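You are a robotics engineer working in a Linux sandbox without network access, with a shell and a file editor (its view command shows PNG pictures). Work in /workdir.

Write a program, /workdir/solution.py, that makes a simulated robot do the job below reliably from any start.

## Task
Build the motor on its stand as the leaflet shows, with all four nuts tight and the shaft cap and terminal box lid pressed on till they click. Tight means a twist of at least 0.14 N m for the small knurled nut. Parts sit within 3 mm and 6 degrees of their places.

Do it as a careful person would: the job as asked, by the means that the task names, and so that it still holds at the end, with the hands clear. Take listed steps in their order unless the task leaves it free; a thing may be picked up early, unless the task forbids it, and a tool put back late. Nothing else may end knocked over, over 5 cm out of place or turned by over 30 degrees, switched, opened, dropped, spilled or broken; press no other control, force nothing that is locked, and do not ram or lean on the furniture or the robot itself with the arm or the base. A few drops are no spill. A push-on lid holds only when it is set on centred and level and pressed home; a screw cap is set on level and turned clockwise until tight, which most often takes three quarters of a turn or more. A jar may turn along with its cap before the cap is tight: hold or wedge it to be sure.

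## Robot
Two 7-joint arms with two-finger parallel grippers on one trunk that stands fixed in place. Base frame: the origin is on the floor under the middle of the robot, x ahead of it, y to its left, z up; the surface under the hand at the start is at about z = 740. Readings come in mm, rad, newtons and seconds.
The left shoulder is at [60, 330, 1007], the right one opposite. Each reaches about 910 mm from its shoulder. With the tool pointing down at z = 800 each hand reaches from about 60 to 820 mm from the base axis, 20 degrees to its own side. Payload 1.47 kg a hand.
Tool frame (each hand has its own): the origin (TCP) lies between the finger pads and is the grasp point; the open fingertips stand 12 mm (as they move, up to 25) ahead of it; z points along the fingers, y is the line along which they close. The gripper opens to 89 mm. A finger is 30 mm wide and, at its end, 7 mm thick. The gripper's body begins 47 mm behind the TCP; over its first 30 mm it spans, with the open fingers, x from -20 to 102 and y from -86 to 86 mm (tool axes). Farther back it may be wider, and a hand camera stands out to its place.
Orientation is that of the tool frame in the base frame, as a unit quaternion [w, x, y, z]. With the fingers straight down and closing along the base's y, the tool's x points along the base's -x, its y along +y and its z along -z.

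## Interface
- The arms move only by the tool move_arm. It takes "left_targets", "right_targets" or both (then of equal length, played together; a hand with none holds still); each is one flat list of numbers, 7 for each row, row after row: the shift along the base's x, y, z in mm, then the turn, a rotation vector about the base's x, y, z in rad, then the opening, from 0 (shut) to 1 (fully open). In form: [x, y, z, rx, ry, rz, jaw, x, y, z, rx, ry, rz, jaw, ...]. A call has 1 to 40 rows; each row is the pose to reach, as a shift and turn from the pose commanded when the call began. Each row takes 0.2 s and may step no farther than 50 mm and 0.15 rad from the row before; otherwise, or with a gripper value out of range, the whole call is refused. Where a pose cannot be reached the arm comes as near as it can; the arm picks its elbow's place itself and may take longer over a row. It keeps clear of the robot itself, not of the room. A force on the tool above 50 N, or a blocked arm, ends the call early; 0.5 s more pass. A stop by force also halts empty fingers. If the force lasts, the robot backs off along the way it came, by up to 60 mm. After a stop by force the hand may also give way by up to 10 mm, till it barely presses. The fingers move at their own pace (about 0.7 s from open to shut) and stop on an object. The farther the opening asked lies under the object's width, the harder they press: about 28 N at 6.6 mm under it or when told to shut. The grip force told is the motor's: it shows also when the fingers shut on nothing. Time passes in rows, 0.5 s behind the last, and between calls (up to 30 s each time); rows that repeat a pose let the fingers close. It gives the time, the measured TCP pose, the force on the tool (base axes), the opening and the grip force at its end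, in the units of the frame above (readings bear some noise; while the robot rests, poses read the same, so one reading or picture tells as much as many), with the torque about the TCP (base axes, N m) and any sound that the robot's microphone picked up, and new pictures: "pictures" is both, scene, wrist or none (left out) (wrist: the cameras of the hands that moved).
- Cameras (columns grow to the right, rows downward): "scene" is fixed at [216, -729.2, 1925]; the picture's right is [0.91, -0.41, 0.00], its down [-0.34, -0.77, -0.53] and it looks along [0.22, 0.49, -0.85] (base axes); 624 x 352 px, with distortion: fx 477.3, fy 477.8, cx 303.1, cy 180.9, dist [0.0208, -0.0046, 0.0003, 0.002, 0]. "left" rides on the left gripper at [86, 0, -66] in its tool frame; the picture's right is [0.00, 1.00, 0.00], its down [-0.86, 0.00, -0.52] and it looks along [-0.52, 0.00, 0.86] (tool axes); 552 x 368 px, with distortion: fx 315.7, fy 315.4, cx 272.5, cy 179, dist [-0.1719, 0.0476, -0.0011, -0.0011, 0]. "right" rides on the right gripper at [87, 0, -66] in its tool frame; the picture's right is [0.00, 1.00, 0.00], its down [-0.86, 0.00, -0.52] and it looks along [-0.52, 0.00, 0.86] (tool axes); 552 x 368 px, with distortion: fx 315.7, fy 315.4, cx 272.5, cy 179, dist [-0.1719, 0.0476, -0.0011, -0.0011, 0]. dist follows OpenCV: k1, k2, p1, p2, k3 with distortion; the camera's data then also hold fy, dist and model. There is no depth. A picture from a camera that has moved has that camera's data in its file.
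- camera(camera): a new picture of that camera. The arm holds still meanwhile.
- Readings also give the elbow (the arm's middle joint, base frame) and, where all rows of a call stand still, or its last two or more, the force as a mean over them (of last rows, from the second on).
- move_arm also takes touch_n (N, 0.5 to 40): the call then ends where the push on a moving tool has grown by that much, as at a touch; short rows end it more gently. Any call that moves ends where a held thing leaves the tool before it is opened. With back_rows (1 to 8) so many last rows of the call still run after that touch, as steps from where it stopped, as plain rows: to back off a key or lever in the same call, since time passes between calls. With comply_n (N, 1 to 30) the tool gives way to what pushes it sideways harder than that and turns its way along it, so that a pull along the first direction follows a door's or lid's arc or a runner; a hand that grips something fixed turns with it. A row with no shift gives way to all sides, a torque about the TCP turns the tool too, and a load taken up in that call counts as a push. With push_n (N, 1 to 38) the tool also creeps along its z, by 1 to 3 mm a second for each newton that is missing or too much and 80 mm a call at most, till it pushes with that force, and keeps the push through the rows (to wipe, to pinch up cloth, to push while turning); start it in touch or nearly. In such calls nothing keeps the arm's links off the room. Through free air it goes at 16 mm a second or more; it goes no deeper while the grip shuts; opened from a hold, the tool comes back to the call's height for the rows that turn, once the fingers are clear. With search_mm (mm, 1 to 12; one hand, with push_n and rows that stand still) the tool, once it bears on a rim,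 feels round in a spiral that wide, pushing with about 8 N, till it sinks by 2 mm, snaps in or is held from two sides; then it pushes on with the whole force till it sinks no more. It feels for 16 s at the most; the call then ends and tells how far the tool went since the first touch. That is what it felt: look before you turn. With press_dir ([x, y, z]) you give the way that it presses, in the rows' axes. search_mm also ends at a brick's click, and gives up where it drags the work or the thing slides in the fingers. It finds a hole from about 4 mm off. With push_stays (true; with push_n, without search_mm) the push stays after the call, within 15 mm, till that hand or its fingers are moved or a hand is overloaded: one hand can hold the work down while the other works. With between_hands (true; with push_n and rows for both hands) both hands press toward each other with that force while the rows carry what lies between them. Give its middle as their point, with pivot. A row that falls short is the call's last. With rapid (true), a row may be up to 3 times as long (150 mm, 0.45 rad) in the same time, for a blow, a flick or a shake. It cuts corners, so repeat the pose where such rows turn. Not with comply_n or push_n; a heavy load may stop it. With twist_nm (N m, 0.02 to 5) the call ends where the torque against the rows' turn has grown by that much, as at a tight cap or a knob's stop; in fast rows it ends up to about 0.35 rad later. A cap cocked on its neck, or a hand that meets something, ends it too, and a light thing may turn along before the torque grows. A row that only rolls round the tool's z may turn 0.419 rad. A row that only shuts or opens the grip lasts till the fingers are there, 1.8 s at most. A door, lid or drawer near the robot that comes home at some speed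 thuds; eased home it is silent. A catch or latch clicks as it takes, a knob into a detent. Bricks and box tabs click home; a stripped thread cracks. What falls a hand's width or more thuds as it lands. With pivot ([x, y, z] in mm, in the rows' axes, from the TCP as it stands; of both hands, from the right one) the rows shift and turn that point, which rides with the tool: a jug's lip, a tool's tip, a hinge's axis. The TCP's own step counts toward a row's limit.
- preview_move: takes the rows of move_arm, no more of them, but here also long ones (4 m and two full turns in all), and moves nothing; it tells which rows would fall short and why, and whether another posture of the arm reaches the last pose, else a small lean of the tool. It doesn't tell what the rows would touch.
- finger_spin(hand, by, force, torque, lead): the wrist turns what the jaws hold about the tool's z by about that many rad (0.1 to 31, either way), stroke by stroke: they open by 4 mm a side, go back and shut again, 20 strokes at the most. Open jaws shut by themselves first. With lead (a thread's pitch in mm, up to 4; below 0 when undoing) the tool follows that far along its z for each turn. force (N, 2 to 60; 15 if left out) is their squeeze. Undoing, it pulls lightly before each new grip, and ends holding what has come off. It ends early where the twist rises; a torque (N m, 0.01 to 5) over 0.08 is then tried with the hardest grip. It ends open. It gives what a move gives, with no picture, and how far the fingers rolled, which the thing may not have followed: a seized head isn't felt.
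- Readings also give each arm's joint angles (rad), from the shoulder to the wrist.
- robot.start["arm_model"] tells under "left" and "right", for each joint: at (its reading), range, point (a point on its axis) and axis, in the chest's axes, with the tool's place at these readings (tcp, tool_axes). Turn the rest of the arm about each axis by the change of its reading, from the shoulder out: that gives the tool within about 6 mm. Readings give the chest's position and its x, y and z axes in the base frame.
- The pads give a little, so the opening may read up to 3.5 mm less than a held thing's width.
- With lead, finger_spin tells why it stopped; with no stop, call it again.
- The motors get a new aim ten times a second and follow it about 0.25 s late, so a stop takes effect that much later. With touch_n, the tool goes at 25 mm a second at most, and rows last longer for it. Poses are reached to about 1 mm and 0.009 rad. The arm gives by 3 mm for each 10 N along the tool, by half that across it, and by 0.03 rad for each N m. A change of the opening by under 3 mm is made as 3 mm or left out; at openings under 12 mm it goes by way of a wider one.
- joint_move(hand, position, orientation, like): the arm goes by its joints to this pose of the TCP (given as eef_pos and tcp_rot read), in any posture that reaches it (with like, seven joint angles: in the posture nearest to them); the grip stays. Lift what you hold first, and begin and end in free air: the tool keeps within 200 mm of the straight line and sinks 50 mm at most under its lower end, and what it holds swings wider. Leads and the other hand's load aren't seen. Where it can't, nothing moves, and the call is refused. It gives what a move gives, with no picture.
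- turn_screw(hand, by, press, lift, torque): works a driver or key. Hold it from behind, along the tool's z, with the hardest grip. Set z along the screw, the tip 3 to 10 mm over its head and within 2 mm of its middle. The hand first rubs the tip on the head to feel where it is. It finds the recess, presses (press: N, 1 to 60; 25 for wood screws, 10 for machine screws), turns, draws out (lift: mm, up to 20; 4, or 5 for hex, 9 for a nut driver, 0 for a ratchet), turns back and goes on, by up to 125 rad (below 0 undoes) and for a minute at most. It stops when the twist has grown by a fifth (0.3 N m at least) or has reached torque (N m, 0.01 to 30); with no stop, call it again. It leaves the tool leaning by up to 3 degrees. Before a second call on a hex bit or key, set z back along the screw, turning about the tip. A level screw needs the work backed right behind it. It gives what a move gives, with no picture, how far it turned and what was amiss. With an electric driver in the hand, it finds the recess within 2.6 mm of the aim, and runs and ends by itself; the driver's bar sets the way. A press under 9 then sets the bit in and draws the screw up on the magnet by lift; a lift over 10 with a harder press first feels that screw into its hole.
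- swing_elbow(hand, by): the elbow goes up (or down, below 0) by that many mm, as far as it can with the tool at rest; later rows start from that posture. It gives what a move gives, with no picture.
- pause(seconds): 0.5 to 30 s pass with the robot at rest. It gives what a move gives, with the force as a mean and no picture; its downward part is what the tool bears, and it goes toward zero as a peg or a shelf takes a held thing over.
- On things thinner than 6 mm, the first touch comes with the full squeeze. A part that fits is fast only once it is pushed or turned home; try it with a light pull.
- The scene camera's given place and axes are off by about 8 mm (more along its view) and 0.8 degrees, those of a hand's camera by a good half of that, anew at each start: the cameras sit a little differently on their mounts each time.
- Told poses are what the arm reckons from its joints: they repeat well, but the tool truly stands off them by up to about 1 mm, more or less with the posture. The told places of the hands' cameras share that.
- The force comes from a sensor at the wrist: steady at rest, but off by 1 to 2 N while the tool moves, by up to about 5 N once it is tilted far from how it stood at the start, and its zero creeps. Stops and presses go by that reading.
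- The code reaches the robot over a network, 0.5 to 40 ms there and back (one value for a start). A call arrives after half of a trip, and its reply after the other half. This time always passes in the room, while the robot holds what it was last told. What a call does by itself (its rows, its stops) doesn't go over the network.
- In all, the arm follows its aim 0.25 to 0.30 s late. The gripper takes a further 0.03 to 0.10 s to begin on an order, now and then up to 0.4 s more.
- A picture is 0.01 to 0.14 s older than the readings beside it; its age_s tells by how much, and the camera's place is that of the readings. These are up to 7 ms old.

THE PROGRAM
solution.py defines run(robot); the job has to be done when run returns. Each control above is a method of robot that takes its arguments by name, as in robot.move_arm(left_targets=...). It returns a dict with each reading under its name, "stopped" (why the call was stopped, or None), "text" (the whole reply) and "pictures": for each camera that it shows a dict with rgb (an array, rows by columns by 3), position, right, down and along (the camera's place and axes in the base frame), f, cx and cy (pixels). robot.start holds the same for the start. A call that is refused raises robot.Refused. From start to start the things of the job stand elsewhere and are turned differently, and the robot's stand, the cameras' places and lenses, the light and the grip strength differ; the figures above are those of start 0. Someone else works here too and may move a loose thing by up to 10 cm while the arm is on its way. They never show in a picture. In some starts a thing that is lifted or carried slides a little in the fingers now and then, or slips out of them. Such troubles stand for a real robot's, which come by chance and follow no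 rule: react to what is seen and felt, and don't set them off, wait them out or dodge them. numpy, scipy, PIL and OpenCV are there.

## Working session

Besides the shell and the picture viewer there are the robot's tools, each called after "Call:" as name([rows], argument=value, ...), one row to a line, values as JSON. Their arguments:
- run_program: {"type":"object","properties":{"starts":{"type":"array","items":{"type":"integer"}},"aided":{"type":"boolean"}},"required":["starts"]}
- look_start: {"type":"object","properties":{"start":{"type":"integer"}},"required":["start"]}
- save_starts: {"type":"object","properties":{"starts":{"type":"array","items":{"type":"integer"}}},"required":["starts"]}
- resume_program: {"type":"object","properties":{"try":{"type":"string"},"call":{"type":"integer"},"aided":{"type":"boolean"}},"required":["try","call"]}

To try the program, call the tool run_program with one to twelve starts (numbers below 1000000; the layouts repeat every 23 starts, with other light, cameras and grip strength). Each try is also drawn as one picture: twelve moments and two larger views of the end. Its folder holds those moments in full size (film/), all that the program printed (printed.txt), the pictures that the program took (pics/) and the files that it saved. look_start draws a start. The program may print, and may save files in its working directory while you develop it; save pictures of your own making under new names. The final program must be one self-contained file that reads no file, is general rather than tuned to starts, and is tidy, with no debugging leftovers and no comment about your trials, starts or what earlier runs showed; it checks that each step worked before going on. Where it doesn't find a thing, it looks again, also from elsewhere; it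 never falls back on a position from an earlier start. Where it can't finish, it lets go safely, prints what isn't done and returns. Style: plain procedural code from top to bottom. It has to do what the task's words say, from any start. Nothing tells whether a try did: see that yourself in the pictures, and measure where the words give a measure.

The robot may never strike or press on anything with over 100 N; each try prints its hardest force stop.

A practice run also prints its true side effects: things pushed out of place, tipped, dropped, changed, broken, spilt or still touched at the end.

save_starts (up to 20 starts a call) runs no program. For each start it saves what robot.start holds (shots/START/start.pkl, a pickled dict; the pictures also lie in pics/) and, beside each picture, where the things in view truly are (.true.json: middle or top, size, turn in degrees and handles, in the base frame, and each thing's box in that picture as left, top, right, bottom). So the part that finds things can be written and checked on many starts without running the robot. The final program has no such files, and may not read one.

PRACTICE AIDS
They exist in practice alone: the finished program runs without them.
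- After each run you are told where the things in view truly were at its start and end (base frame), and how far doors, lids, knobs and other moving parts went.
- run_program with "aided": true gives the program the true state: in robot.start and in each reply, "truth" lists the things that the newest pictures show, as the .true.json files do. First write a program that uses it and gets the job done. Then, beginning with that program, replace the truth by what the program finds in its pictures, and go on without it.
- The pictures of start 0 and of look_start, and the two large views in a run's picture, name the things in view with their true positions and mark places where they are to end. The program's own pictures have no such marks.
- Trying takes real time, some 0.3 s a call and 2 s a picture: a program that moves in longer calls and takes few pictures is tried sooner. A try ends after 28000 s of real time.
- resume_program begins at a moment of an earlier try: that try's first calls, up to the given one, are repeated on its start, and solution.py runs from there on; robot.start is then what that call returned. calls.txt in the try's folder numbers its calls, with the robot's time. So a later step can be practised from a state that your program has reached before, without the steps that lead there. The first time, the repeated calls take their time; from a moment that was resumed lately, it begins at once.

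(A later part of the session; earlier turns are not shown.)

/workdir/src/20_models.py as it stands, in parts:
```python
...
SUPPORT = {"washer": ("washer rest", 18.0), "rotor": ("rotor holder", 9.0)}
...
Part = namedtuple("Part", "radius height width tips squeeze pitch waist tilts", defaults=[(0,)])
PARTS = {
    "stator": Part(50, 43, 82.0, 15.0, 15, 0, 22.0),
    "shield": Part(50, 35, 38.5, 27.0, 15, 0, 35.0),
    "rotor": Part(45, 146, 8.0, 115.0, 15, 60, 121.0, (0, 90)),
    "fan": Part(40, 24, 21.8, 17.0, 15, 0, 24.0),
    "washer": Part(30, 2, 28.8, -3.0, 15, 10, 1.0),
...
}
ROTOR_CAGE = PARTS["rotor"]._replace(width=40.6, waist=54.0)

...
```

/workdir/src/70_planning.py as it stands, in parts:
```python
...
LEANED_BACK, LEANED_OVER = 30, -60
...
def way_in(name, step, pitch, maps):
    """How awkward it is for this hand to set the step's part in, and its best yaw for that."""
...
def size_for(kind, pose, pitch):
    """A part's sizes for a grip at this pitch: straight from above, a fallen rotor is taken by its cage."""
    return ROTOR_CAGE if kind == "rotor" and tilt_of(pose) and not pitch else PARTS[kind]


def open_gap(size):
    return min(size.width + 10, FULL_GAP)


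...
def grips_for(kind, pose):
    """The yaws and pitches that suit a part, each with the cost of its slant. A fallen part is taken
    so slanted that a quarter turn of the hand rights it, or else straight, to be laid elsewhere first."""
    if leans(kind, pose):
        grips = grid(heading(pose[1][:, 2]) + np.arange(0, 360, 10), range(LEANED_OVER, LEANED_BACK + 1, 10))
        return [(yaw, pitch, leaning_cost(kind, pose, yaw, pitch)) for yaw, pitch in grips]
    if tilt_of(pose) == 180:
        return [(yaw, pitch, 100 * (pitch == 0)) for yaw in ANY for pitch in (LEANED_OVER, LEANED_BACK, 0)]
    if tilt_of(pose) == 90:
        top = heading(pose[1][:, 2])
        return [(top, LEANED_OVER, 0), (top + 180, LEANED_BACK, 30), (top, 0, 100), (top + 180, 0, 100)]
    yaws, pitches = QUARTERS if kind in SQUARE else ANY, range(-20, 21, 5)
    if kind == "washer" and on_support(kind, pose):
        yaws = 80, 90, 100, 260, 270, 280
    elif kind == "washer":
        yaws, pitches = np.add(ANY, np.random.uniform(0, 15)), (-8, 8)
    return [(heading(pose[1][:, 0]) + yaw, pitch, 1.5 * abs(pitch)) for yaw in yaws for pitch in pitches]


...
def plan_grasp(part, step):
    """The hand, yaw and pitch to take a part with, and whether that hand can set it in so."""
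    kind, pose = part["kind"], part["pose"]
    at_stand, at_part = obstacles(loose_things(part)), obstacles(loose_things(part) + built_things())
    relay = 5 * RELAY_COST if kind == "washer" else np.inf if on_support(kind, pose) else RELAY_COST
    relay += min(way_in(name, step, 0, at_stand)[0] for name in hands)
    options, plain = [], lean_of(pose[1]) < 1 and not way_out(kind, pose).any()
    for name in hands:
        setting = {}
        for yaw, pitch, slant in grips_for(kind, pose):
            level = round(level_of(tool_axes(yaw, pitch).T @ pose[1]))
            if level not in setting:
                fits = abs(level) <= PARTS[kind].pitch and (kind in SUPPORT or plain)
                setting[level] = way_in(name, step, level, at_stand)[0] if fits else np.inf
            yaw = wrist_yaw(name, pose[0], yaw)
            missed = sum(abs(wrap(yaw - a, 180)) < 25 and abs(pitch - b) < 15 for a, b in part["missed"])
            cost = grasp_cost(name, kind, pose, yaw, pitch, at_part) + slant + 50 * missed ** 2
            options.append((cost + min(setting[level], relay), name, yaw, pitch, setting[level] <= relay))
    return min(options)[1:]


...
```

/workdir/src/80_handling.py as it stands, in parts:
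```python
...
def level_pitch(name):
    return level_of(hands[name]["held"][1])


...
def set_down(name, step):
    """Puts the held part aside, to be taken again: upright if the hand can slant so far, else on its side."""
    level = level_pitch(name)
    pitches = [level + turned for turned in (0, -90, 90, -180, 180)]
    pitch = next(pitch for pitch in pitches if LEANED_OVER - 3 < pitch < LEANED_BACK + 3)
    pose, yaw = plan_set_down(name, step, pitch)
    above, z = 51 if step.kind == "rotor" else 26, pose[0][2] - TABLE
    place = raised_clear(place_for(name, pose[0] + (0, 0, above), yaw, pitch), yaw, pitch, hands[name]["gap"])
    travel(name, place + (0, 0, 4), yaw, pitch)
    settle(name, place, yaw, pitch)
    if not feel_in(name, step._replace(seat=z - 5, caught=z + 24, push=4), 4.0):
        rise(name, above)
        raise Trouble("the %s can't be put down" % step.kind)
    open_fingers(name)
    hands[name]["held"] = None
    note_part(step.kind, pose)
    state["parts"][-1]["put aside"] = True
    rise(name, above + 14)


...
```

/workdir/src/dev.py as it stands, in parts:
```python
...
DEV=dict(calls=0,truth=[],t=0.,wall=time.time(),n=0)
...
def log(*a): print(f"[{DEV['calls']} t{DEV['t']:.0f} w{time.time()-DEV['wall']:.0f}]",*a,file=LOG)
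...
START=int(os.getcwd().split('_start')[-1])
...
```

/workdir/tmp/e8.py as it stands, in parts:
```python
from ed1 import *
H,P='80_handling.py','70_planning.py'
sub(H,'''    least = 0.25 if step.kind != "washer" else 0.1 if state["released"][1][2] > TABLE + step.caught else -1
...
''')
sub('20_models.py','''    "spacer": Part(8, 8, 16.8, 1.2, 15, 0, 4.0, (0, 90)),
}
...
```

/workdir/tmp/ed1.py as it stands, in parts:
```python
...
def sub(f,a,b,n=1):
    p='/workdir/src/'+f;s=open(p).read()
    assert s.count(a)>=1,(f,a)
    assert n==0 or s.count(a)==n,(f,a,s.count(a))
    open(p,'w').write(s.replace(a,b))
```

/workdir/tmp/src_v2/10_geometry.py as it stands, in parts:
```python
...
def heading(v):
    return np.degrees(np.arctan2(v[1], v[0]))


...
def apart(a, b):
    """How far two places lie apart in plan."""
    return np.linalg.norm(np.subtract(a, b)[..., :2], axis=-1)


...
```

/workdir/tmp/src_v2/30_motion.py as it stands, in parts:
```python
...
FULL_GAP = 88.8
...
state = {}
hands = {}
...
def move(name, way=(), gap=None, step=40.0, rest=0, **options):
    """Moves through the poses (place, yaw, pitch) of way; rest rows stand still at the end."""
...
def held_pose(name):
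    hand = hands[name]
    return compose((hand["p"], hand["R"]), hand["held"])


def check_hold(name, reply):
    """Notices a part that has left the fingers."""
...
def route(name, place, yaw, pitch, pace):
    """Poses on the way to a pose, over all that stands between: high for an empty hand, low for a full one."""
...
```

```bash
cd /workdir/tmp; python3 - <<'E'
from ed1 import *
sub('20_models.py','ROTOR_CAGE = PARTS["rotor"]._replace(width=40.6, waist=54.0)','ROTOR_CAGE = PARTS["rotor"]._replace(width=43.4, pitch=-1, waist=54.0)')
sub('20_models.py','"rotor": Part(45, 146, 8.0, 115.0, 15, 60, 121.0, (0, 90)),','"rotor": Part(45, 146, 8.0, 115.0, 15, 40, 121.0, (0, 90)),')
sub('70_planning.py','    return min(size.width + 10, FULL_GAP)','    return float(np.clip(size.width + 10, 26, FULL_GAP))')
sub('70_planning.py','''        top = heading(pose[1][:, 2])
        return [(top, LEANED_OVER, 0), (top + 180, LEANED_BACK, 30), (top, 0, 100), (top + 180, 0, 100)]''',
'''        top, backward = heading(pose[1][:, 2]), 300 if kind == "rotor" else 30
        return [(top, LEANED_OVER, 0), (top + 180, LEANED_BACK, backward), (top, 0, 100), (top + 180, 0, 100)]''')
sub('70_planning.py','''            if level not in setting:
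                fits = abs(level) <= PARTS[kind].pitch and (kind in SUPPORT or plain)
                setting[level] = way_in(name, step, level, at_stand)[0] if fits else np.inf
''','''            fits = abs(level) <= size_for(kind, pose, pitch).pitch and (kind in SUPPORT or plain)
            if fits and level not in setting:
                setting[level] = way_in(name, step, level, at_stand)[0]
            direct = setting[level] if fits else np.inf
''')
sub('70_planning.py','options.append((cost + min(setting[level], relay), name, yaw, pitch, setting[level] <= relay))','options.append((cost + min(direct, relay), name, yaw, pitch, direct <= relay))')
sub('80_handling.py','''    level = level_pitch(name)
    pitches = [level + turned for turned in (0, -90, 90, -180, 180)]
    pitch = next(pitch for pitch in pitches if LEANED_OVER - 3 < pitch < LEANED_BACK + 3)
''','''    level, limits = level_pitch(name), (LEANED_OVER - 3, LEANED_BACK + 3)
    on_side = step.kind == "rotor" and (hands[name]["gap"] > 20 or abs(level) > PARTS["rotor"].pitch)
    pitches = [level + turned for turned in ((-90, 90) if on_side else (0, -90, 90, -180, 180))]
    pitch = np.clip(min(pitches, key=lambda pitch: abs(pitch - np.clip(pitch, *limits))), *limits)
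''')
E
grep -n "def plan_grasp" -A24 ../src/70_planning.py; cat ed1.py | head; cat mk.sh
cat > inject.py <<'E'
import random
RND=random.Random(START)
DEV['goon']=True;DEV['cap']=1400;DEV['stop']=4
_d={i:1. for i in (0,1,4,5) if RND.random()<(0.25 if i==0 else 0.5)};DROPS={3:RND.random()}
_travel=travel;_call=call
def call(control,**kw):
    if 'openlast' in DEV:
        key=[k for k in kw if 'targets' in k][0];rows=np.array(kw[key]).reshape(-1,7)
        rows[-3:,6]=DEV.pop('openlast');kw[key]=rows.ravel().tolist()
    return _call(control,**kw)
def travel(name,place,yaw,pitch,gap=None,within=8.):
    h=hands[name]
    if h['held'] and state['done'] in DROPS:
        f=DROPS.pop(state['done'])
        R=route(name,place,yaw,pitch,25.)
        if len(R)>3:
            P=np.array([h['p']]+[r[0] for r in R]);S=np.cumsum(np.linalg.norm(np.diff(P,axis=0),axis=1))
            D=60+f*(min(450,S[-1]-10)-60) if f<1 else S[-1]-RND.uniform(0,9);k=int(np.searchsorted(S,D))
            if k>8: move(name,R[:k-4],step=28)
            DEV['openlast']=min(h['gap']+8,88.8)/88.8
            move(name,R[(k-4 if k>8 else 0):k+1],step=28)
            p=held_pose(name)[0];log('INJECT TROUBLE drop',h['kind'],f'h{p[2]-740:.0f} s{apart(p,state["stand"][0]):.0f}')
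            check_hold(name,move(name,gap=h['jaw']*FULL_GAP,rest=2))
    return _travel(name,place,yaw,pitch,gap,within)
_bring=bring
def bring(step):
    DEV['br',state['done']]=DEV.get(('br',state['done']),0)+1
    if DEV['br',state['done']]>7: raise SystemError('limit')
    _bring(step)
E
cd ../src; ../tmp/mk.sh [0-9]*.py dev.py
```

```text
172:def plan_grasp(part, step):
173-    """The hand, yaw and pitch to take a part with, and whether that hand can set it in so."""
174-    kind, pose = part["kind"], part["pose"]
175-    at_stand, at_part = obstacles(loose_things(part)), obstacles(loose_things(part) + built_things())
176-    relay = 5 * RELAY_COST if kind == "washer" else np.inf if on_support(kind, pose) else RELAY_COST
177-    relay += min(way_in(name, step, 0, at_stand)[0] for name in hands)
178-    options, plain = [], lean_of(pose[1]) < 1 and not way_out(kind, pose).any()
179-    for name in hands:
180-        setting = {}
181-        for yaw, pitch, slant in grips_for(kind, pose):
182-            level = round(level_of(tool_axes(yaw, pitch).T @ pose[1]))
183-            fits = abs(level) <= size_for(kind, pose, pitch).pitch and (kind in SUPPORT or plain)
184-            if fits and level not in setting:
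185-                setting[level] = way_in(name, step, level, at_stand)[0]
186-            direct = setting[level] if fits else np.inf
187-            yaw = wrist_yaw(name, pose[0], yaw)
188-            missed = sum(abs(wrap(yaw - a, 180)) < 25 and abs(pitch - b) < 15 for a, b in part["missed"])
189-            cost = grasp_cost(name, kind, pose, yaw, pitch, at_part) + slant + 50 * missed ** 2
190-            options.append((cost + min(direct, relay), name, yaw, pitch, direct <= relay))
191-    return min(options)[1:]
192-
193-
194-def free_spots(name, step, maps):
195-    """(cost, spot) for spots on the table that this hand reaches, and the hand that is to set the part in."""
196-    at_stand = obstacles(loose_things())
import re
def sub(f,a,b,n=1):
    p='/workdir/src/'+f;s=open(p).read()
    assert s.count(a)>=1,(f,a)
    assert n==0 or s.count(a)==n,(f,a,s.count(a))
    open(p,'w').write(s.replace(a,b))
#!/bin/bash
cd /workdir/src; cat "$@" > /workdir/solution.py; python3 -m py_compile /workdir/solution.py
```

Call:
run_program(starts=[413,414,415,416,417,420,422,423,427,428,429,430], aided=true)

```text
start 413: the program ran to its end; ended at 431 s after 177 calls; force stops 0; side effects: none; picture: runs/042_start413/film.png
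truly, at the start (base frame, mm): motor flange stand middle [569.0, -71.0, 798.0], turned -91.0 degrees; preload washer middle [474.0, 167.0, 759.0], turned -94.0 degrees; ball bearing middle [394.0, 178.0, 744.0], turned 103.0 degrees; fan motor stator middle [371.0, -33.0, 762.0], turned 78.0 degrees; cage rotor middle [658.0, 163.0, 822.0], turned -69.0 degrees; brass spacer middle [375.0, 133.0, 744.0], turned -63.0 degrees; ball bearing middle [491.0, 264.0, 744.0], turned 172.0 degrees; rear end shield middle [420.0, -174.0, 757.0], turned 134.0 degrees; shaft seal middle [561.0, -347.0, 744.0], turned -174.0 degrees; cooling fan middle [720.0, -217.0, 752.0], turned 16.0 degrees; run capacitor middle [695.0, -22.0, 771.0], turned 144.0 degrees; small knurled nut middle [681.0, -477.0, 750.0], turned -67.0 degrees; small knurled nut middle [358.0, 54.0, 750.0], turned -125.0 degrees; small knurled nut middle [389.0, -302.0, 750.0], turned 17.0 degrees; small knurled nut middle [438.0, -428.0, 750.0], turned 36.0 degrees; shaft cap middle [500.0, -474.0, 747.0], turned 31.0 degrees
truly, at the end (base frame, mm): motor flange stand middle [569.0, -71.0, 798.0], turned -91.0 degrees; fan motor stator middle [570.0, -69.0, 814.0], turned 179.0 degrees; cage rotor middle [569.0, -69.0, 830.0], turned -75.0 degrees; brass spacer middle [375.0, 133.0, 744.0], turned -63.0 degrees; ball bearing middle [491.0, 264.0, 744.0], turned 172.0 degrees; rear end shield middle [420.0, -174.0, 757.0], turned 134.0 degrees; shaft seal middle [561.0, -347.0, 744.0], turned -174.0 degrees; cooling fan middle [720.0, -217.0, 752.0], turned 16.0 degrees; run capacitor middle [695.0, -22.0, 771.0], turned 144.0 degrees; small knurled nut middle [681.0, -477.0, 750.0], turned -67.0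 degrees; small knurled nut middle [358.0, 54.0, 750.0], turned -125.0 degrees; small knurled nut middle [389.0, -302.0, 750.0], turned 17.0 degrees; small knurled nut middle [438.0, -428.0, 750.0], turned 36.0 degrees; shaft cap middle [500.0, -474.0, 747.0], turned 31.0 degrees; terminal box lid middle [546.0, -228.0, 748.0], turned -122.0 degrees; rotor holder middle [658.0, 163.0, 765.0], turned -69.0 degrees

start 414: the program ran to its end; ended at 441 s after 221 calls; force stops 0; side effects: none; picture: runs/042_start414/film.png
truly, at the start (base frame, mm): motor flange stand middle [532.0, -7.0, 798.0], turned -86.0 degrees; preload washer middle [364.0, 53.0, 759.0], turned -65.0 degrees; ball bearing middle [665.0, -63.0, 744.0], turned -139.0 degrees; fan motor stator middle [585.0, 172.0, 762.0], turned 61.0 degrees; cage rotor middle [628.0, 298.0, 822.0], turned -103.0 degrees; brass spacer middle [621.0, 440.0, 744.0], turned 35.0 degrees; ball bearing middle [424.0, 223.0, 744.0], turned 170.0 degrees; rear end shield middle [387.0, -159.0, 757.0], turned -176.0 degrees; shaft seal middle [366.0, -253.0, 744.0], turned 4.0 degrees; cooling fan middle [555.0, -246.0, 752.0], turned 121.0 degrees; run capacitor middle [414.0, -61.0, 771.0], turned -111.0 degrees; small knurled nut middle [528.0, -384.0, 750.0], turned -127.0 degrees; small knurled nut middle [702.0, -213.0, 750.0], turned -128.0 degrees; small knurled nut middle [411.0, -386.0, 750.0], turned -30.0 degrees; small knurled nut middle [350.0, -398.0, 750.0], turned 97.0 degrees; shaft cap middle [459.0, -155.0, 747.0], turned -1.0 degrees
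truly, at the end (base frame, mm): motor flange stand middle [532.0, -7.0, 798.0], turned -86.0 degrees; fan motor stator middle [531.0, -5.0, 814.0], turned 94.0 degrees; cage rotor middle [532.0, -5.0, 830.0], turned -116.0 degrees; brass spacer middle [621.0, 440.0, 744.0], turned 35.0 degrees; ball bearing middle [424.0, 223.0, 744.0], turned 170.0 degrees; rear end shield middle [387.0, -159.0, 757.0], turned -176.0 degrees; shaft seal middle [366.0, -253.0, 744.0], turned 4.0 degrees; cooling fan middle [555.0, -246.0, 752.0], turned 121.0 degrees; run capacitor middle [414.0, -61.0, 771.0], turned -111.0 degrees; small knurled nut middle [528.0, -384.0, 750.0], turned -127.0 degrees; small knurled nut middle [702.0, -213.0, 750.0], turned -128.0 degrees; small knurled nut middle [411.0, -386.0, 750.0], turned -30.0 degrees; small knurled nut middle [350.0, -398.0, 750.0], turned 97.0 degrees; shaft cap middle [459.0, -155.0, 747.0], turned -1.0 degrees; terminal box lid middle [697.0, -151.0, 748.0], turned -142.0 degrees; washer rest middle [364.0, 53.0, 749.0], turned -65.0 degrees

start 415: the program ran to its end; ended at 523 s after 220 calls; force stops 1, the hardest at 50 N; side effects: none; picture: runs/042_start415/film.png
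truly, at the start (base frame, mm): motor flange stand middle [604.0, 60.0, 798.0], turned -177.0 degrees; preload washer middle [409.0, 127.0, 759.0], turned -83.0 degrees; ball bearing middle [526.0, 325.0, 744.0], turned -94.0 degrees; fan motor stator middle [492.0, 508.0, 762.0], turned 97.0 degrees; cage rotor middle [612.0, 339.0, 822.0], turned -119.0 degrees; brass spacer middle [699.0, 164.0, 744.0], turned -18.0 degrees; ball bearing middle [783.0, 339.0, 744.0], turned -120.0 degrees; rear end shield middle [603.0, -141.0, 757.0], turned 82.0 degrees; shaft seal middle [389.0, 8.0, 744.0], turned 22.0 degrees; cooling fan middle [758.0, -171.0, 752.0], turned 79.0 degrees; run capacitor middle [665.0, 235.0, 771.0], turned -79.0 degrees; small knurled nut middle [509.0, -301.0, 750.0], turned 41.0 degrees; small knurled nut middle [387.0, -238.0, 750.0], turned -65.0 degrees; small knurled nut middle [724.0, -316.0, 750.0], turned -35.0 degrees; small knurled nut middle [444.0, -174.0, 750.0], turned -122.0 degrees; shaft cap middle [386.0, -106.0, 747.0], turned 165.0 degrees
truly, at the end (base frame, mm): motor flange stand middle [604.0, 60.0, 798.0], turned -177.0 degrees; ball bearing middle [606.0, 61.0, 794.0], turned -123.0 degrees; fan motor stator middle [605.0, 60.0, 814.0], turned 3.0 degrees; cage rotor middle [591.0, 128.0, 794.0], turned -147.0 degrees; brass spacer middle [699.0, 164.0, 744.0], turned -18.0 degrees; rear end shield middle [603.0, -141.0, 757.0], turned 82.0 degrees; shaft seal middle [389.0, 8.0, 744.0], turned 22.0 degrees; cooling fan middle [758.0, -171.0, 752.0], turned 79.0 degrees; run capacitor middle [665.0, 235.0, 771.0], turned -79.0 degrees; small knurled nut middle [509.0, -301.0, 750.0], turned 41.0 degrees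; small knurled nut middle [387.0, -238.0, 750.0], turned -65.0 degrees; small knurled nut middle [724.0, -316.0, 750.0], turned -35.0 degrees; small knurled nut middle [444.0, -174.0, 750.0], turned -122.0 degrees; shaft cap middle [386.0, -106.0, 747.0], turned 165.0 degrees; terminal box lid middle [760.0, 148.0, 748.0], turned 100.0 degrees; rotor holder middle [611.0, 340.0, 765.0], turned -119.0 degrees

start 416: the program ran to its end; ended at 516 s after 228 calls; force stops 0; side effects: none; picture: runs/042_start416/film.png
truly, at the start (base frame, mm): motor flange stand middle [577.0, 16.0, 798.0], turned -91.0 degrees; preload washer middle [458.0, 184.0, 759.0], turned -81.0 degrees; ball bearing middle [725.0, 372.0, 744.0], turned -11.0 degrees; fan motor stator middle [425.0, 37.0, 762.0], turned -64.0 degrees; cage rotor middle [606.0, 185.0, 822.0], turned -90.0 degrees; brass spacer middle [583.0, 330.0, 744.0], turned -159.0 degrees; ball bearing middle [711.0, 260.0, 744.0], turned -49.0 degrees; rear end shield middle [641.0, -170.0, 757.0], turned -175.0 degrees; shaft seal middle [379.0, -396.0, 744.0], turned 61.0 degrees; cooling fan middle [522.0, -366.0, 752.0], turned 5.0 degrees; run capacitor middle [716.0, 65.0, 771.0], turned -172.0 degrees; small knurled nut middle [515.0, -283.0, 750.0], turned 40.0 degrees; small knurled nut middle [690.0, -381.0, 750.0], turned 169.0 degrees; small knurled nut middle [630.0, -299.0, 750.0], turned 89.0 degrees; small knurled nut middle [493.0, -122.0, 750.0], turned 39.0 degrees; shaft cap middle [408.0, -192.0, 747.0], turned 81.0 degrees
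truly, at the end (base frame, mm): motor flange stand middle [577.0, 16.0, 798.0], turned -91.0 degrees; ball bearing middle [725.0, 372.0, 744.0], turned -11.0 degrees; fan motor stator middle [576.0, 18.0, 814.0], turned -91.0 degrees; cage rotor middle [577.0, 18.0, 830.0], turned -61.0 degrees; brass spacer middle [583.0, 330.0, 744.0], turned -159.0 degrees; rear end shield middle [641.0, -170.0, 757.0], turned -175.0 degrees; shaft seal middle [379.0, -396.0, 744.0], turned 61.0 degrees; cooling fan middle [522.0, -366.0, 752.0], turned 5.0 degrees; run capacitor middle [762.0, 92.0, 755.0], turned -80.0 degrees; small knurled nut middle [515.0, -283.0, 750.0], turned 40.0 degrees; small knurled nut middle [690.0, -381.0, 750.0], turned 169.0 degrees; small knurled nut middle [630.0, -299.0, 750.0], turned 89.0 degrees; small knurled nut middle [493.0, -122.0, 750.0], turned 39.0 degrees; shaft cap middle [408.0, -192.0, 747.0], turned 81.0 degrees; terminal box lid middle [741.0, -56.0, 748.0], turned -140.0 degrees; rotor holder middle [606.0, 185.0, 765.0], turned -90.0 degrees

start 417: the program ran to its end; ended at 875 s after 600 calls; force stops 0; side effects: fm rotor is still touched; picture: runs/042_start417/film.png
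truly, at the start (base frame, mm): motor flange stand middle [716.0, 106.0, 798.0], turned 5.0 degrees; preload washer middle [469.0, 285.0, 759.0], turned -84.0 degrees; ball bearing middle [501.0, 141.0, 744.0], turned -100.0 degrees; fan motor stator middle [609.0, 268.0, 762.0], turned -149.0 degrees; cage rotor middle [785.0, 438.0, 822.0], turned -77.0 degrees; brass spacer middle [528.0, 407.0, 744.0], turned 170.0 degrees; ball bearing middle [620.0, 492.0, 744.0], turned -146.0 degrees; rear end shield middle [530.0, 29.0, 757.0], turned -14.0 degrees; shaft seal middle [425.0, -36.0, 744.0], turned -24.0 degrees; cooling fan middle [700.0, -137.0, 752.0], turned 42.0 degrees; run capacitor middle [693.0, 442.0, 771.0], turned -42.0 degrees; small knurled nut middle [564.0, 133.0, 750.0], turned -46.0 degrees; small knurled nut middle [513.0, -187.0, 750.0], turned -87.0 degrees; small knurled nut middle [452.0, 133.0, 750.0], turned -129.0 degrees; small knurled nut middle [585.0, -163.0, 750.0], turned -43.0 degrees; shaft cap middle [500.0, -74.0, 747.0], turned 164.0 degrees
truly, at the end (base frame, mm): motor flange stand middle [685.0, 116.0, 798.0], turned -13.0 degrees; ball bearing middle [683.0, 116.0, 794.0], turned -32.0 degrees; fan motor stator middle [682.0, 116.0, 814.0], turned -14.0 degrees; cage rotor middle [770.0, 455.0, 859.0], turned -29.0 degrees; brass spacer middle [528.0, 407.0, 744.0], turned 170.0 degrees; ball bearing middle [620.0, 492.0, 744.0], turned -146.0 degrees; rear end shield middle [530.0, 29.0, 757.0], turned -14.0 degrees; shaft seal middle [425.0, -36.0, 744.0], turned -24.0 degrees; cooling fan middle [700.0, -137.0, 752.0], turned 42.0 degrees; run capacitor middle [693.0, 442.0, 771.0], turned -42.0 degrees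; small knurled nut middle [564.0, 133.0, 750.0], turned -46.0 degrees; small knurled nut middle [513.0, -187.0, 750.0], turned -87.0 degrees; small knurled nut middle [452.0, 133.0, 750.0], turned -129.0 degrees; small knurled nut middle [585.0, -163.0, 750.0], turned -43.0 degrees; shaft cap middle [500.0, -74.0, 747.0], turned 164.0 degrees; terminal box lid middle [704.0, -30.0, 748.0], turned -165.0 degrees

start 420: the program ran to its end; ended at 378 s after 164 calls; force stops 0; side effects: none; picture: runs/042_start420/film.png
truly, at the start (base frame, mm): motor flange stand middle [491.0, 55.0, 798.0], turned 89.0 degrees; preload washer middle [418.0, 206.0, 759.0], turned -96.0 degrees; ball bearing middle [518.0, 224.0, 744.0], turned -90.0 degrees; fan motor stator middle [484.0, 476.0, 762.0], turned -78.0 degrees; cage rotor middle [608.0, 371.0, 822.0], turned -95.0 degrees; brass spacer middle [379.0, 284.0, 744.0], turned 46.0 degrees; ball bearing middle [584.0, 242.0, 744.0], turned 160.0 degrees; rear end shield middle [573.0, -118.0, 757.0], turned -83.0 degrees; shaft seal middle [432.0, -201.0, 744.0], turned -84.0 degrees; cooling fan middle [693.0, -272.0, 752.0], turned -8.0 degrees; run capacitor middle [734.0, -119.0, 771.0], turned 44.0 degrees; small knurled nut middle [614.0, 108.0, 750.0], turned -65.0 degrees; small knurled nut middle [488.0, -139.0, 750.0], turned -91.0 degrees; small knurled nut middle [514.0, -305.0, 750.0], turned 147.0 degrees; small knurled nut middle [582.0, -234.0, 750.0], turned 70.0 degrees; shaft cap middle [461.0, -282.0, 747.0], turned 84.0 degrees
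truly, at the end (base frame, mm): motor flange stand middle [491.0, 55.0, 798.0], turned 89.0 degrees; fan motor stator middle [491.0, 53.0, 814.0], turned 179.0 degrees; cage rotor middle [491.0, 54.0, 830.0], turned 149.0 degrees; brass spacer middle [379.0, 284.0, 744.0], turned 46.0 degrees; ball bearing middle [584.0, 242.0, 744.0], turned 160.0 degrees; rear end shield middle [573.0, -118.0, 757.0], turned -83.0 degrees; shaft seal middle [432.0, -201.0, 744.0], turned -84.0 degrees; cooling fan middle [693.0, -272.0, 752.0], turned -8.0 degrees; run capacitor middle [734.0, -119.0, 771.0], turned 44.0 degrees; small knurled nut middle [614.0, 108.0, 750.0], turned -65.0 degrees; small knurled nut middle [488.0, -139.0, 750.0], turned -91.0 degrees; small knurled nut middle [514.0, -305.0, 750.0], turned 147.0 degrees; small knurled nut middle [582.0, -234.0, 750.0], turned 70.0 degrees; shaft cap middle [461.0, -282.0, 747.0], turned 84.0 degrees; terminal box lid middle [725.0, 206.0, 748.0], turned 135.0 degrees; washer rest middle [418.0, 206.0, 749.0], turned -96.0 degrees

start 422: the program ran to its end; ended at 497 s after 272 calls; force stops 0; side effects: none; picture: runs/042_start422/film.png
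truly, at the start (base frame, mm): motor flange stand middle [582.0, 52.0, 798.0], turned -8.0 degrees; preload washer middle [495.0, 259.0, 759.0], turned -126.0 degrees; ball bearing middle [623.0, 365.0, 744.0], turned -174.0 degrees; fan motor stator middle [724.0, 198.0, 762.0], turned -105.0 degrees; cage rotor middle [746.0, 350.0, 822.0], turned -53.0 degrees; brass spacer middle [736.0, 115.0, 744.0], turned 123.0 degrees; ball bearing middle [533.0, 364.0, 744.0], turned 93.0 degrees; rear end shield middle [766.0, -19.0, 757.0], turned -10.0 degrees; shaft seal middle [508.0, -157.0, 744.0], turned 163.0 degrees; cooling fan middle [684.0, -327.0, 752.0], turned 24.0 degrees; run capacitor middle [599.0, 185.0, 771.0], turned 133.0 degrees; small knurled nut middle [594.0, -164.0, 750.0], turned -52.0 degrees; small knurled nut middle [454.0, -186.0, 750.0], turned -116.0 degrees; small knurled nut middle [707.0, -199.0, 750.0], turned -121.0 degrees; small knurled nut middle [503.0, -265.0, 750.0], turned 112.0 degrees; shaft cap middle [804.0, -259.0, 747.0], turned -167.0 degrees
truly, at the end (base frame, mm): motor flange stand middle [582.0, 52.0, 798.0], turned -8.0 degrees; ball bearing middle [610.0, 414.0, 744.0], turned 144.0 degrees; fan motor stator middle [581.0, 51.0, 814.0], turned -7.0 degrees; cage rotor middle [581.0, 52.0, 830.0], turned -38.0 degrees; brass spacer middle [736.0, 115.0, 744.0], turned 123.0 degrees; rear end shield middle [766.0, -19.0, 757.0], turned -10.0 degrees; shaft seal middle [508.0, -157.0, 744.0], turned 163.0 degrees; cooling fan middle [684.0, -327.0, 752.0], turned 24.0 degrees; run capacitor middle [599.0, 185.0, 771.0], turned 133.0 degrees; small knurled nut middle [594.0, -164.0, 750.0], turned -52.0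 degrees; small knurled nut middle [454.0, -186.0, 750.0], turned -116.0 degrees; small knurled nut middle [707.0, -199.0, 750.0], turned -121.0 degrees; small knurled nut middle [503.0, -265.0, 750.0], turned 112.0 degrees; shaft cap middle [804.0, -259.0, 747.0], turned -167.0 degrees; terminal box lid middle [624.0, -84.0, 748.0], turned -41.0 degrees; washer rest middle [495.0, 259.0, 749.0], turned -126.0 degrees

start 423: the program ran to its end; ended at 741 s after 277 calls; force stops 5, the hardest at 88 N; side effects: none; picture: runs/042_start423/film.png
truly, at the start (base frame, mm): motor flange stand middle [428.0, 2.0, 798.0], turned -87.0 degrees; preload washer middle [285.0, 201.0, 759.0], turned -79.0 degrees; ball bearing middle [314.0, -34.0, 744.0], turned -57.0 degrees; fan motor stator middle [396.0, 190.0, 762.0], turned -97.0 degrees; cage rotor middle [519.0, 219.0, 822.0], turned -124.0 degrees; brass spacer middle [374.0, 307.0, 744.0], turned -107.0 degrees; ball bearing middle [242.0, 88.0, 744.0], turned 16.0 degrees; rear end shield middle [603.0, -326.0, 757.0], turned -117.0 degrees; shaft seal middle [227.0, -83.0, 744.0], turned -92.0 degrees; cooling fan middle [424.0, -367.0, 752.0], turned 178.0 degrees; run capacitor middle [558.0, -152.0, 771.0], turned 4.0 degrees; small knurled nut middle [312.0, -204.0, 750.0], turned 81.0 degrees; small knurled nut middle [555.0, 98.0, 750.0], turned 18.0 degrees; small knurled nut middle [349.0, -339.0, 750.0], turned 33.0 degrees; small knurled nut middle [270.0, -385.0, 750.0], turned 61.0 degrees; shaft cap middle [288.0, -91.0, 747.0], turned 138.0 degrees
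truly, at the end (base frame, mm): motor flange stand middle [423.0, -6.0, 798.0], turned -87.0 degrees; fan motor stator middle [422.0, -3.0, 814.0], turned -177.0 degrees; cage rotor middle [518.0, -52.0, 762.0], turned 177.0 degrees; brass spacer middle [374.0, 307.0, 744.0], turned -107.0 degrees; ball bearing middle [242.0, 88.0, 744.0], turned 16.0 degrees; rear end shield middle [603.0, -326.0, 757.0], turned -117.0 degrees; shaft seal middle [227.0, -83.0, 744.0], turned -92.0 degrees; cooling fan middle [424.0, -367.0, 752.0], turned 178.0 degrees; run capacitor middle [558.0, -156.0, 771.0], turned 11.0 degrees; small knurled nut middle [312.0, -204.0, 750.0], turned 81.0 degrees; small knurled nut middle [349.0, -339.0, 750.0], turned 33.0 degrees; small knurled nut middle [270.0, -385.0, 750.0], turned 61.0 degrees; shaft cap middle [288.0, -91.0, 747.0], turned 138.0 degrees; terminal box lid middle [488.0, -215.0, 748.0], turned 161.0 degrees; rotor holder middle [484.0, 302.0, 765.0], turned -139.0 degrees; washer rest middle [285.0, 201.0, 749.0], turned -79.0 degrees
FAILED STEP rotor the rotor wasn't found
Not done: rotor, spacer, bearing, shield, nut, nut, nut, nut, seal, fan, cap, lid, capacitor (the rotor wasn't found).

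start 427: the program ran to its end; ended at 295 s after 145 calls; force stops 0; side effects: none; picture: runs/042_start427/film.png
truly, at the start (base frame, mm): motor flange stand middle [555.0, -3.0, 798.0], turned -97.0 degrees; preload washer middle [471.0, 194.0, 759.0], turned -69.0 degrees; ball bearing middle [548.0, 145.0, 744.0], turned -58.0 degrees; fan motor stator middle [446.0, 432.0, 762.0], turned 22.0 degrees; cage rotor middle [632.0, 210.0, 822.0], turned -81.0 degrees; brass spacer middle [418.0, -93.0, 744.0], turned -4.0 degrees; ball bearing middle [333.0, 183.0, 744.0], turned -148.0 degrees; rear end shield middle [479.0, -179.0, 757.0], turned 5.0 degrees; shaft seal middle [342.0, -245.0, 744.0], turned 158.0 degrees; cooling fan middle [613.0, -329.0, 752.0], turned -46.0 degrees; run capacitor middle [381.0, 71.0, 771.0], turned 137.0 degrees; small knurled nut middle [704.0, -121.0, 750.0], turned -38.0 degrees; small knurled nut middle [521.0, -456.0, 750.0], turned 2.0 degrees; small knurled nut middle [459.0, -379.0, 750.0], turned 107.0 degrees; small knurled nut middle [500.0, -254.0, 750.0], turned 101.0 degrees; shaft cap middle [698.0, -244.0, 747.0], turned -62.0 degrees
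truly, at the end (base frame, mm): motor flange stand middle [555.0, -3.0, 798.0], turned -97.0 degrees; fan motor stator middle [555.0, -1.0, 814.0], turned -7.0 degrees; cage rotor middle [555.0, -1.0, 830.0], turned -142.0 degrees; brass spacer middle [418.0, -93.0, 744.0], turned -4.0 degrees; rear end shield middle [479.0, -179.0, 757.0], turned 5.0 degrees; shaft seal middle [342.0, -245.0, 744.0], turned 158.0 degrees; cooling fan middle [613.0, -329.0, 752.0], turned -46.0 degrees; run capacitor middle [381.0, 71.0, 771.0], turned 137.0 degrees; small knurled nut middle [704.0, -121.0, 750.0], turned -38.0 degrees; small knurled nut middle [521.0, -456.0, 750.0], turned 2.0 degrees; small knurled nut middle [459.0, -379.0, 750.0], turned 107.0 degrees; small knurled nut middle [500.0, -254.0, 750.0], turned 101.0 degrees; shaft cap middle [698.0, -244.0, 747.0], turned -62.0 degrees; terminal box lid middle [693.0, -43.0, 748.0], turned -108.0 degrees; leaflet middle [864.0, -29.0, 873.0], turned -87.0 degrees

start 428: the program ran to its end; ended at 910 s after 648 calls; force stops 0; side effects: fm rotor is still touched; picture: runs/042_start428/film.png
truly, at the start (base frame, mm): motor flange stand middle [516.0, -54.0, 798.0], turned -101.0 degrees; preload washer middle [345.0, 72.0, 759.0], turned -79.0 degrees; ball bearing middle [349.0, 185.0, 744.0], turned 88.0 degrees; fan motor stator middle [357.0, 355.0, 762.0], turned 177.0 degrees; cage rotor middle [520.0, 215.0, 822.0], turned -118.0 degrees; brass spacer middle [434.0, 343.0, 744.0], turned -109.0 degrees; ball bearing middle [384.0, -64.0, 744.0], turned 35.0 degrees; rear end shield middle [471.0, -257.0, 757.0], turned -154.0 degrees; shaft seal middle [525.0, -367.0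, 744.0], turned 47.0 degrees; cooling fan middle [382.0, -411.0, 752.0], turned 45.0 degrees; run capacitor middle [650.0, -140.0, 771.0], turned 153.0 degrees; small knurled nut middle [314.0, -40.0, 750.0], turned -26.0 degrees; small knurled nut middle [604.0, -210.0, 750.0], turned 79.0 degrees; small knurled nut middle [298.0, -202.0, 750.0], turned -13.0 degrees; small knurled nut middle [545.0, -456.0, 750.0], turned -25.0 degrees; shaft cap middle [281.0, -123.0, 747.0], turned 110.0 degrees
truly, at the end (base frame, mm): motor flange stand middle [516.0, -54.0, 798.0], turned -101.0 degrees; ball bearing middle [516.0, -52.0, 794.0], turned 107.0 degrees; fan motor stator middle [517.0, -52.0, 814.0], turned 78.0 degrees; cage rotor middle [516.0, 220.0, 863.0], turned -105.0 degrees; brass spacer middle [434.0, 343.0, 744.0], turned -109.0 degrees; ball bearing middle [426.0, -86.0, 744.0], turned -18.0 degrees; rear end shield middle [471.0, -257.0, 757.0], turned -154.0 degrees; shaft seal middle [525.0, -367.0, 744.0], turned 47.0 degrees; cooling fan middle [382.0, -411.0, 752.0], turned 45.0 degrees; run capacitor middle [650.0, -140.0, 771.0], turned 153.0 degrees; small knurled nut middle [314.0, -40.0, 750.0], turned -26.0 degrees; small knurled nut middle [604.0, -210.0, 750.0], turned 79.0 degrees; small knurled nut middle [298.0, -202.0, 750.0], turned -13.0 degrees; small knurled nut middle [545.0, -456.0, 750.0], turned -25.0 degrees; shaft cap middle [281.0, -123.0, 747.0], turned 110.0 degrees; terminal box lid middle [369.0, -183.0, 748.0], turned -162.0 degrees

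start 429: the program ran to its end; ended at 338 s after 156 calls; force stops 0; side effects: none; picture: runs/042_start429/film.png
truly, at the start (base frame, mm): motor flange stand middle [587.0, 52.0, 798.0], turned -100.0 degrees; preload washer middle [447.0, 189.0, 759.0], turned -116.0 degrees; ball bearing middle [724.0, 209.0, 744.0], turned 157.0 degrees; fan motor stator middle [563.0, 266.0, 762.0], turned 11.0 degrees; cage rotor middle [731.0, 329.0, 822.0], turned -106.0 degrees; brass spacer middle [464.0, 292.0, 744.0], turned -129.0 degrees; ball bearing middle [447.0, 56.0, 744.0], turned -4.0 degrees; rear end shield middle [655.0, -157.0, 757.0], turned -95.0 degrees; shaft seal middle [469.0, -68.0, 744.0], turned 164.0 degrees; cooling fan middle [627.0, -277.0, 752.0], turned -17.0 degrees; run capacitor middle [575.0, 392.0, 771.0], turned 156.0 degrees; small knurled nut middle [508.0, -161.0, 750.0], turned -14.0 degrees; small knurled nut middle [773.0, -87.0, 750.0], turned 52.0 degrees; small knurled nut middle [535.0, -323.0, 750.0], turned 169.0 degrees; small knurled nut middle [463.0, -174.0, 750.0], turned 98.0 degrees; shaft cap middle [755.0, -181.0, 747.0], turned -17.0 degrees
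truly, at the end (base frame, mm): motor flange stand middle [587.0, 52.0, 798.0], turned -100.0 degrees; fan motor stator middle [587.0, 53.0, 814.0], turned -10.0 degrees; cage rotor middle [587.0, 54.0, 830.0], turned -133.0 degrees; brass spacer middle [464.0, 292.0, 744.0], turned -129.0 degrees; rear end shield middle [655.0, -157.0, 757.0], turned -95.0 degrees; shaft seal middle [469.0, -68.0, 744.0], turned 164.0 degrees; cooling fan middle [627.0, -277.0, 752.0], turned -17.0 degrees; run capacitor middle [575.0, 392.0, 771.0], turned 156.0 degrees; small knurled nut middle [508.0, -161.0, 750.0], turned -14.0 degrees; small knurled nut middle [773.0, -87.0, 750.0], turned 52.0 degrees; small knurled nut middle [535.0, -323.0, 750.0], turned 169.0 degrees; small knurled nut middle [463.0, -174.0, 750.0], turned 98.0 degrees; shaft cap middle [755.0, -181.0, 747.0], turned -17.0 degrees; terminal box lid middle [747.0, 13.0, 748.0], turned -52.0 degrees; washer rest middle [447.0, 189.0, 749.0], turned -116.0 degrees; leaflet middle [909.0, 55.0, 873.0], turned -89.0 degrees

start 430: the program ran to its end; ended at 255 s after 126 calls; force stops 0; side effects: none; picture: runs/042_start430/film.png
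truly, at the start (base frame, mm): motor flange stand middle [607.0, 41.0, 798.0], turned 29.0 degrees; preload washer middle [516.0, 239.0, 759.0], turned -82.0 degrees; ball bearing middle [427.0, 43.0, 744.0], turned -178.0 degrees; fan motor stator middle [619.0, 223.0, 762.0], turned 102.0 degrees; cage rotor middle [786.0, 322.0, 822.0], turned -73.0 degrees; brass spacer middle [414.0, 166.0, 744.0], turned -16.0 degrees; ball bearing middle [598.0, 313.0, 744.0], turned -177.0 degrees; rear end shield middle [819.0, -257.0, 757.0], turned -90.0 degrees; shaft seal middle [399.0, -176.0, 744.0], turned 34.0 degrees; cooling fan middle [641.0, -145.0, 752.0], turned 40.0 degrees; run capacitor middle [412.0, 119.0, 771.0], turned 153.0 degrees; small knurled nut middle [478.0, -192.0, 750.0], turned -130.0 degrees; small knurled nut middle [550.0, -297.0, 750.0], turned 152.0 degrees; small knurled nut middle [492.0, -344.0, 750.0], turned 152.0 degrees; small knurled nut middle [500.0, -102.0, 750.0], turned -2.0 degrees; shaft cap middle [640.0, -299.0, 747.0], turned 9.0 degrees
truly, at the end (base frame, mm): motor flange stand middle [607.0, 41.0, 798.0], turned 29.0 degrees; fan motor stator middle [605.0, 40.0, 814.0], turned 120.0 degrees; cage rotor middle [605.0, 41.0, 830.0], turned -91.0 degrees; brass spacer middle [414.0, 166.0, 744.0], turned -16.0 degrees; rear end shield middle [819.0, -257.0, 757.0], turned -90.0 degrees; shaft seal middle [399.0, -176.0, 744.0], turned 34.0 degrees; cooling fan middle [641.0, -145.0, 752.0], turned 40.0 degrees; run capacitor middle [412.0, 119.0, 771.0], turned 153.0 degrees; small knurled nut middle [478.0, -192.0, 750.0], turned -130.0 degrees; small knurled nut middle [550.0, -297.0, 750.0], turned 152.0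 degrees; small knurled nut middle [492.0, -344.0, 750.0], turned 152.0 degrees; small knurled nut middle [500.0, -102.0, 750.0], turned -2.0 degrees; shaft cap middle [640.0, -299.0, 747.0], turned 9.0 degrees; terminal box lid middle [398.0, -109.0, 748.0], turned -118.0 degrees; leaflet middle [899.0, 40.0, 873.0], turned -90.0 degrees; rotor holder middle [786.0, 322.0, 765.0], turned -73.0 degrees
```

```bash
cd /workdir; for s in 415 416 417 422 423 428; do echo "#### $s"; sed -n '/STEP 3/,/STEP 4/p' runs/042_start$s/log.txt | grep "INJECT\|TROUBLE\|plan_grasp\|plan_set_down\|measure_hold held\|force on" | grep -v "TOUCH\|as was asked\|free_hands" | cut -c1-150 | sed 's/ t[0-9]* w[0-9]*//' | head -24; done
```

```text
#### 415
[87] ** plan_grasp rotor [611.7 340.2 749. ] -> left 30 0 True
[99] INJECT TROUBLE drop rotor h108 s70
[100] !! set_in TROUBLE the rotor slipped out of the fingers
[110] ** plan_grasp rotor [603.7 163.9 743.3] -> left 251 -40.0 True
[123] !! grasp TROUBLE the fingers didn't get hold of the rotor
[125] ** plan_grasp rotor [603.9 164.1 743.5] -> left 71 30.0 True
[138] !! grasp TROUBLE the fingers didn't get hold of the rotor
[140] ** plan_grasp rotor [604.  164.2 743.2] -> left 251 -20.0 True
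[158] !! grasp TROUBLE the fingers didn't get hold of the rotor
[160] ** plan_grasp rotor [604.6 170.8 743.6] -> left 72 10.0 True
[177] !! grasp TROUBLE the fingers didn't get hold of the rotor
[179] ** plan_grasp rotor [605.5 176.5 743.5] -> left 253 -40.0 True
[198] !! grasp TROUBLE the fingers didn't get hold of the rotor
[200] ** plan_grasp rotor [605.4 176.8 743.7] -> left 253 -60.0 True
[211] L draw_clear<grasp 8 p [582.2  86.  873.8] tip 109.5 yaw 60/0 gap 0.0 0N F [0.3 0.1 1. ] T [-0.06, -0.05, 0.0] j1,7 [ 0.8 -1.8] stops 
[218] !! grasp TROUBLE the fingers didn't get hold of the rotor
#### 416
[89] ** plan_grasp rotor [606.5 185.9 749. ] -> left 105 0 True
[99] INJECT TROUBLE drop rotor h131 s74
[100] !! set_in TROUBLE the rotor slipped out of the fingers
[110] ** plan_grasp rotor [694.1  59.  743.8] -> left 202 -30.0 True
[123] !! grasp TROUBLE the fingers didn't get hold of the rotor
[125] ** plan_grasp rotor [694.3  58.7 743.5] -> left 22 20.0 True
[138] !! grasp TROUBLE the fingers didn't get hold of the rotor
[140] ** plan_grasp rotor [694.1  58.8 743.5] -> left 201 -50.0 True
[158] !! grasp TROUBLE the fingers didn't get hold of the rotor
[160] ** plan_grasp rotor [699.2  60.8 743.7] -> left 203 -30.0 True
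[181] !! grasp TROUBLE the fingers didn't get hold of the rotor
[183] ** plan_grasp rotor [703.6  62.6 743.8] -> left 206 0.0 False
[189] ** plan_set_down [507.3 387.9 760.3] tilt 90 yaw 225
[194] ** plan_grasp rotor [507.3 387.9 760.3] -> left 225 -60 True
[205] ** measure_hold held [ 38.9  -0.3 136.4] level 17.7
[207] ** measure_hold held [ 39.   -0.2 136.4] level 17.7
[212] ** measure_hold held [ 39.1  -0.4 136.4] level 17.7
[219] ** measure_hold held [ 39.1  -0.4 136.4] level 17.7
#### 417
[143] ** plan_grasp rotor [784.9 437.7 749. ] -> left 195 -10 True
[151] INJECT TROUBLE drop rotor h70 s169
[152] !! set_in TROUBLE the rotor slipped out of the fingers
[180] ** plan_grasp rotor [712.  338.5 760.3] -> left 252 0 False
[187] ** plan_set_down [481.2 614.5 760.3] tilt 90 yaw 285
[192] ** plan_grasp rotor [481.2 614.5 760.3] -> left 285 -60 True
[203] ** measure_hold held [ 44.   -0.4 136.3] level 20.1
[205] ** measure_hold held [ 44.   -0.4 136.4] level 20.1
[211] ** measure_hold held [ 44.1  -0.5 136.4] level 20.1
[217] ** measure_hold held [ 44.1  -0.5 136.4] level 20.1
[251] ** measure_hold held [ 44.2  -0.6 136.4] level 20.1
[276] !! set_in TROUBLE the rotor doesn't go in
[276] ** plan_set_down [784.5 437.4 749. ] tilt 0 yaw 315
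[303] !! set_down TROUBLE the rotor can't be put down
[303] ** plan_set_down [784.5 437.4 749. ] tilt 0 yaw 315
[334] !! set_down TROUBLE the rotor can't be put down
[334] ** plan_set_down [784.5 437.4 749. ] tilt 0 yaw 315
[358] !! set_down TROUBLE the rotor can't be put down
[358] ** plan_set_down [784.5 437.4 749. ] tilt 0 yaw 315
[382] !! set_down TROUBLE the rotor can't be put down
[382] ** plan_set_down [784.5 437.4 749. ] tilt 0 yaw 315
[416] !! set_down TROUBLE the rotor can't be put down
[416] ** plan_set_down [784.5 437.4 749. ] tilt 0 yaw 315
[444] !! set_down TROUBLE the rotor can't be put down
#### 422
[92] ** plan_grasp rotor [745.1 351.5 749. ] -> left 210 0 True
[101] INJECT TROUBLE drop rotor h131 s72
[102] !! set_in TROUBLE the rotor slipped out of the fingers
[113] ** plan_grasp rotor [670.2 206.5 746.3] -> left 143 0.0 False
[125] !! grasp TROUBLE the fingers didn't get hold of the rotor
[127] ** plan_grasp rotor [670.2 206.3 745.5] -> left 53 -40.0 False
[135] ** plan_set_down [555.8 487.4 760.3] tilt 90 yaw 45
[160] !! set_down TROUBLE the rotor can't be put down
[160] ** plan_set_down [555.8 487.4 760.3] tilt 90 yaw 45
[190] !! set_down TROUBLE the rotor can't be put down
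[190] ** plan_set_down [555.8 487.4 760.3] tilt 90 yaw 45
[219] !! set_down TROUBLE the rotor can't be put down
[219] ** plan_set_down [555.8 487.4 760.3] tilt 90 yaw 45
[235] ** plan_grasp rotor [555.8 487.4 760.3] -> left 225 -60 True
[250] !! grasp TROUBLE the fingers didn't get hold of the rotor
[252] ** plan_grasp rotor [524.8 488.9 760.3] -> left 227 -60 True
[263] ** measure_hold held [ 35.4  -0.3 136.6] level 16.4
[265] ** measure_hold held [ 35.5  -0.3 136.6] level 16.4
#### 423
[89] ** plan_grasp rotor [520.  220.4 749. ] -> left 30 0 True
[99] INJECT TROUBLE drop rotor h109 s74
[100] !! set_in TROUBLE the rotor slipped out of the fingers
[190] L travel<travel 31 p [863.7 287.7 969.9] tip 217.8 yaw 156/-38 gap 88.9 0N F [-29.5   5.   -3.1] T [-0.84, -2.96, 0.23] j1,7 [ 0.2 -0.
[192] L travel<travel 3 p [859.7 310.9 948.7] tip 196.6 yaw 157/-35 gap 88.9 0N F [-3.6  0.1  2.1] T [-0.07, -0.55, -0.04] j1,7 [ 0.2 -0.8] 
[194] L travel<travel 11 p [855.5 282.2 942.9] tip 190.8 yaw 197/-33 gap 88.9 0N F [ 2.4  3.4 -5.3] T [-0.23, 0.0, -0.15] j1,7 [0.4 0.1] sto
[199] L travel<travel 20 p [625.1  28.4 940.8] tip 188.7 yaw 92/-4 gap 88.9 0N F [-11.9   6.2   4.3] T [1.32, -1.1, -1.87] j1,7 [ 0.7 -1.1] 
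[201] L travel<travel 23 p [642.6  96.4 905. ] tip 151.7 yaw 131/10 gap 85.7 0N F [-0.7  4.1  0.1] T [0.67, 0.25, -0.54] j1,7 [ 0.6 -0.5] st
[202] !! approach TROUBLE the rotor wasn't found
[274] !! approach TROUBLE the rotor wasn't found
#### 428
[173] ** plan_grasp rotor [520.2 215.7 749. ] -> left 105 0 True
[184] INJECT TROUBLE drop rotor h70 s185
[185] !! set_in TROUBLE the rotor slipped out of the fingers
[195] ** plan_grasp rotor [466.1 141.7 760.3] -> left 243 -60 True
[204] ** measure_hold held [ 40.3  -0.2 135.1] level 19.1
[206] ** measure_hold held [ 40.4  -0.2 135.1] level 19.1
[212] ** measure_hold held [ 40.4  -0.3 135.1] level 19.1
[219] ** measure_hold held [ 40.5  -0.4 135.2] level 19.1
[243] ** measure_hold held [ 41.   -0.4 135.9] level 19.3
[273] !! set_in TROUBLE the rotor doesn't go in
[273] ** plan_set_down [520.4 215.8 749. ] tilt 0 yaw 270
[300] !! set_down TROUBLE the rotor can't be put down
[300] ** plan_set_down [520.4 215.8 749. ] tilt 0 yaw 270
[329] !! set_down TROUBLE the rotor can't be put down
[329] ** plan_set_down [520.4 215.8 749. ] tilt 0 yaw 270
[358] !! set_down TROUBLE the rotor can't be put down
[358] ** plan_set_down [520.4 215.8 749. ] tilt 0 yaw 270
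[393] !! set_down TROUBLE the rotor can't be put down
[393] ** plan_set_down [520.4 215.8 749. ] tilt 0 yaw 270
[420] !! set_down TROUBLE the rotor can't be put down
[420] ** plan_set_down [520.4 215.8 749. ] tilt 0 yaw 270
[445] !! set_down TROUBLE the rotor can't be put down
[445] ** plan_set_down [520.4 215.8 749. ] tilt 0 yaw 270
[469] !! set_down TROUBLE the rotor can't be put down
```

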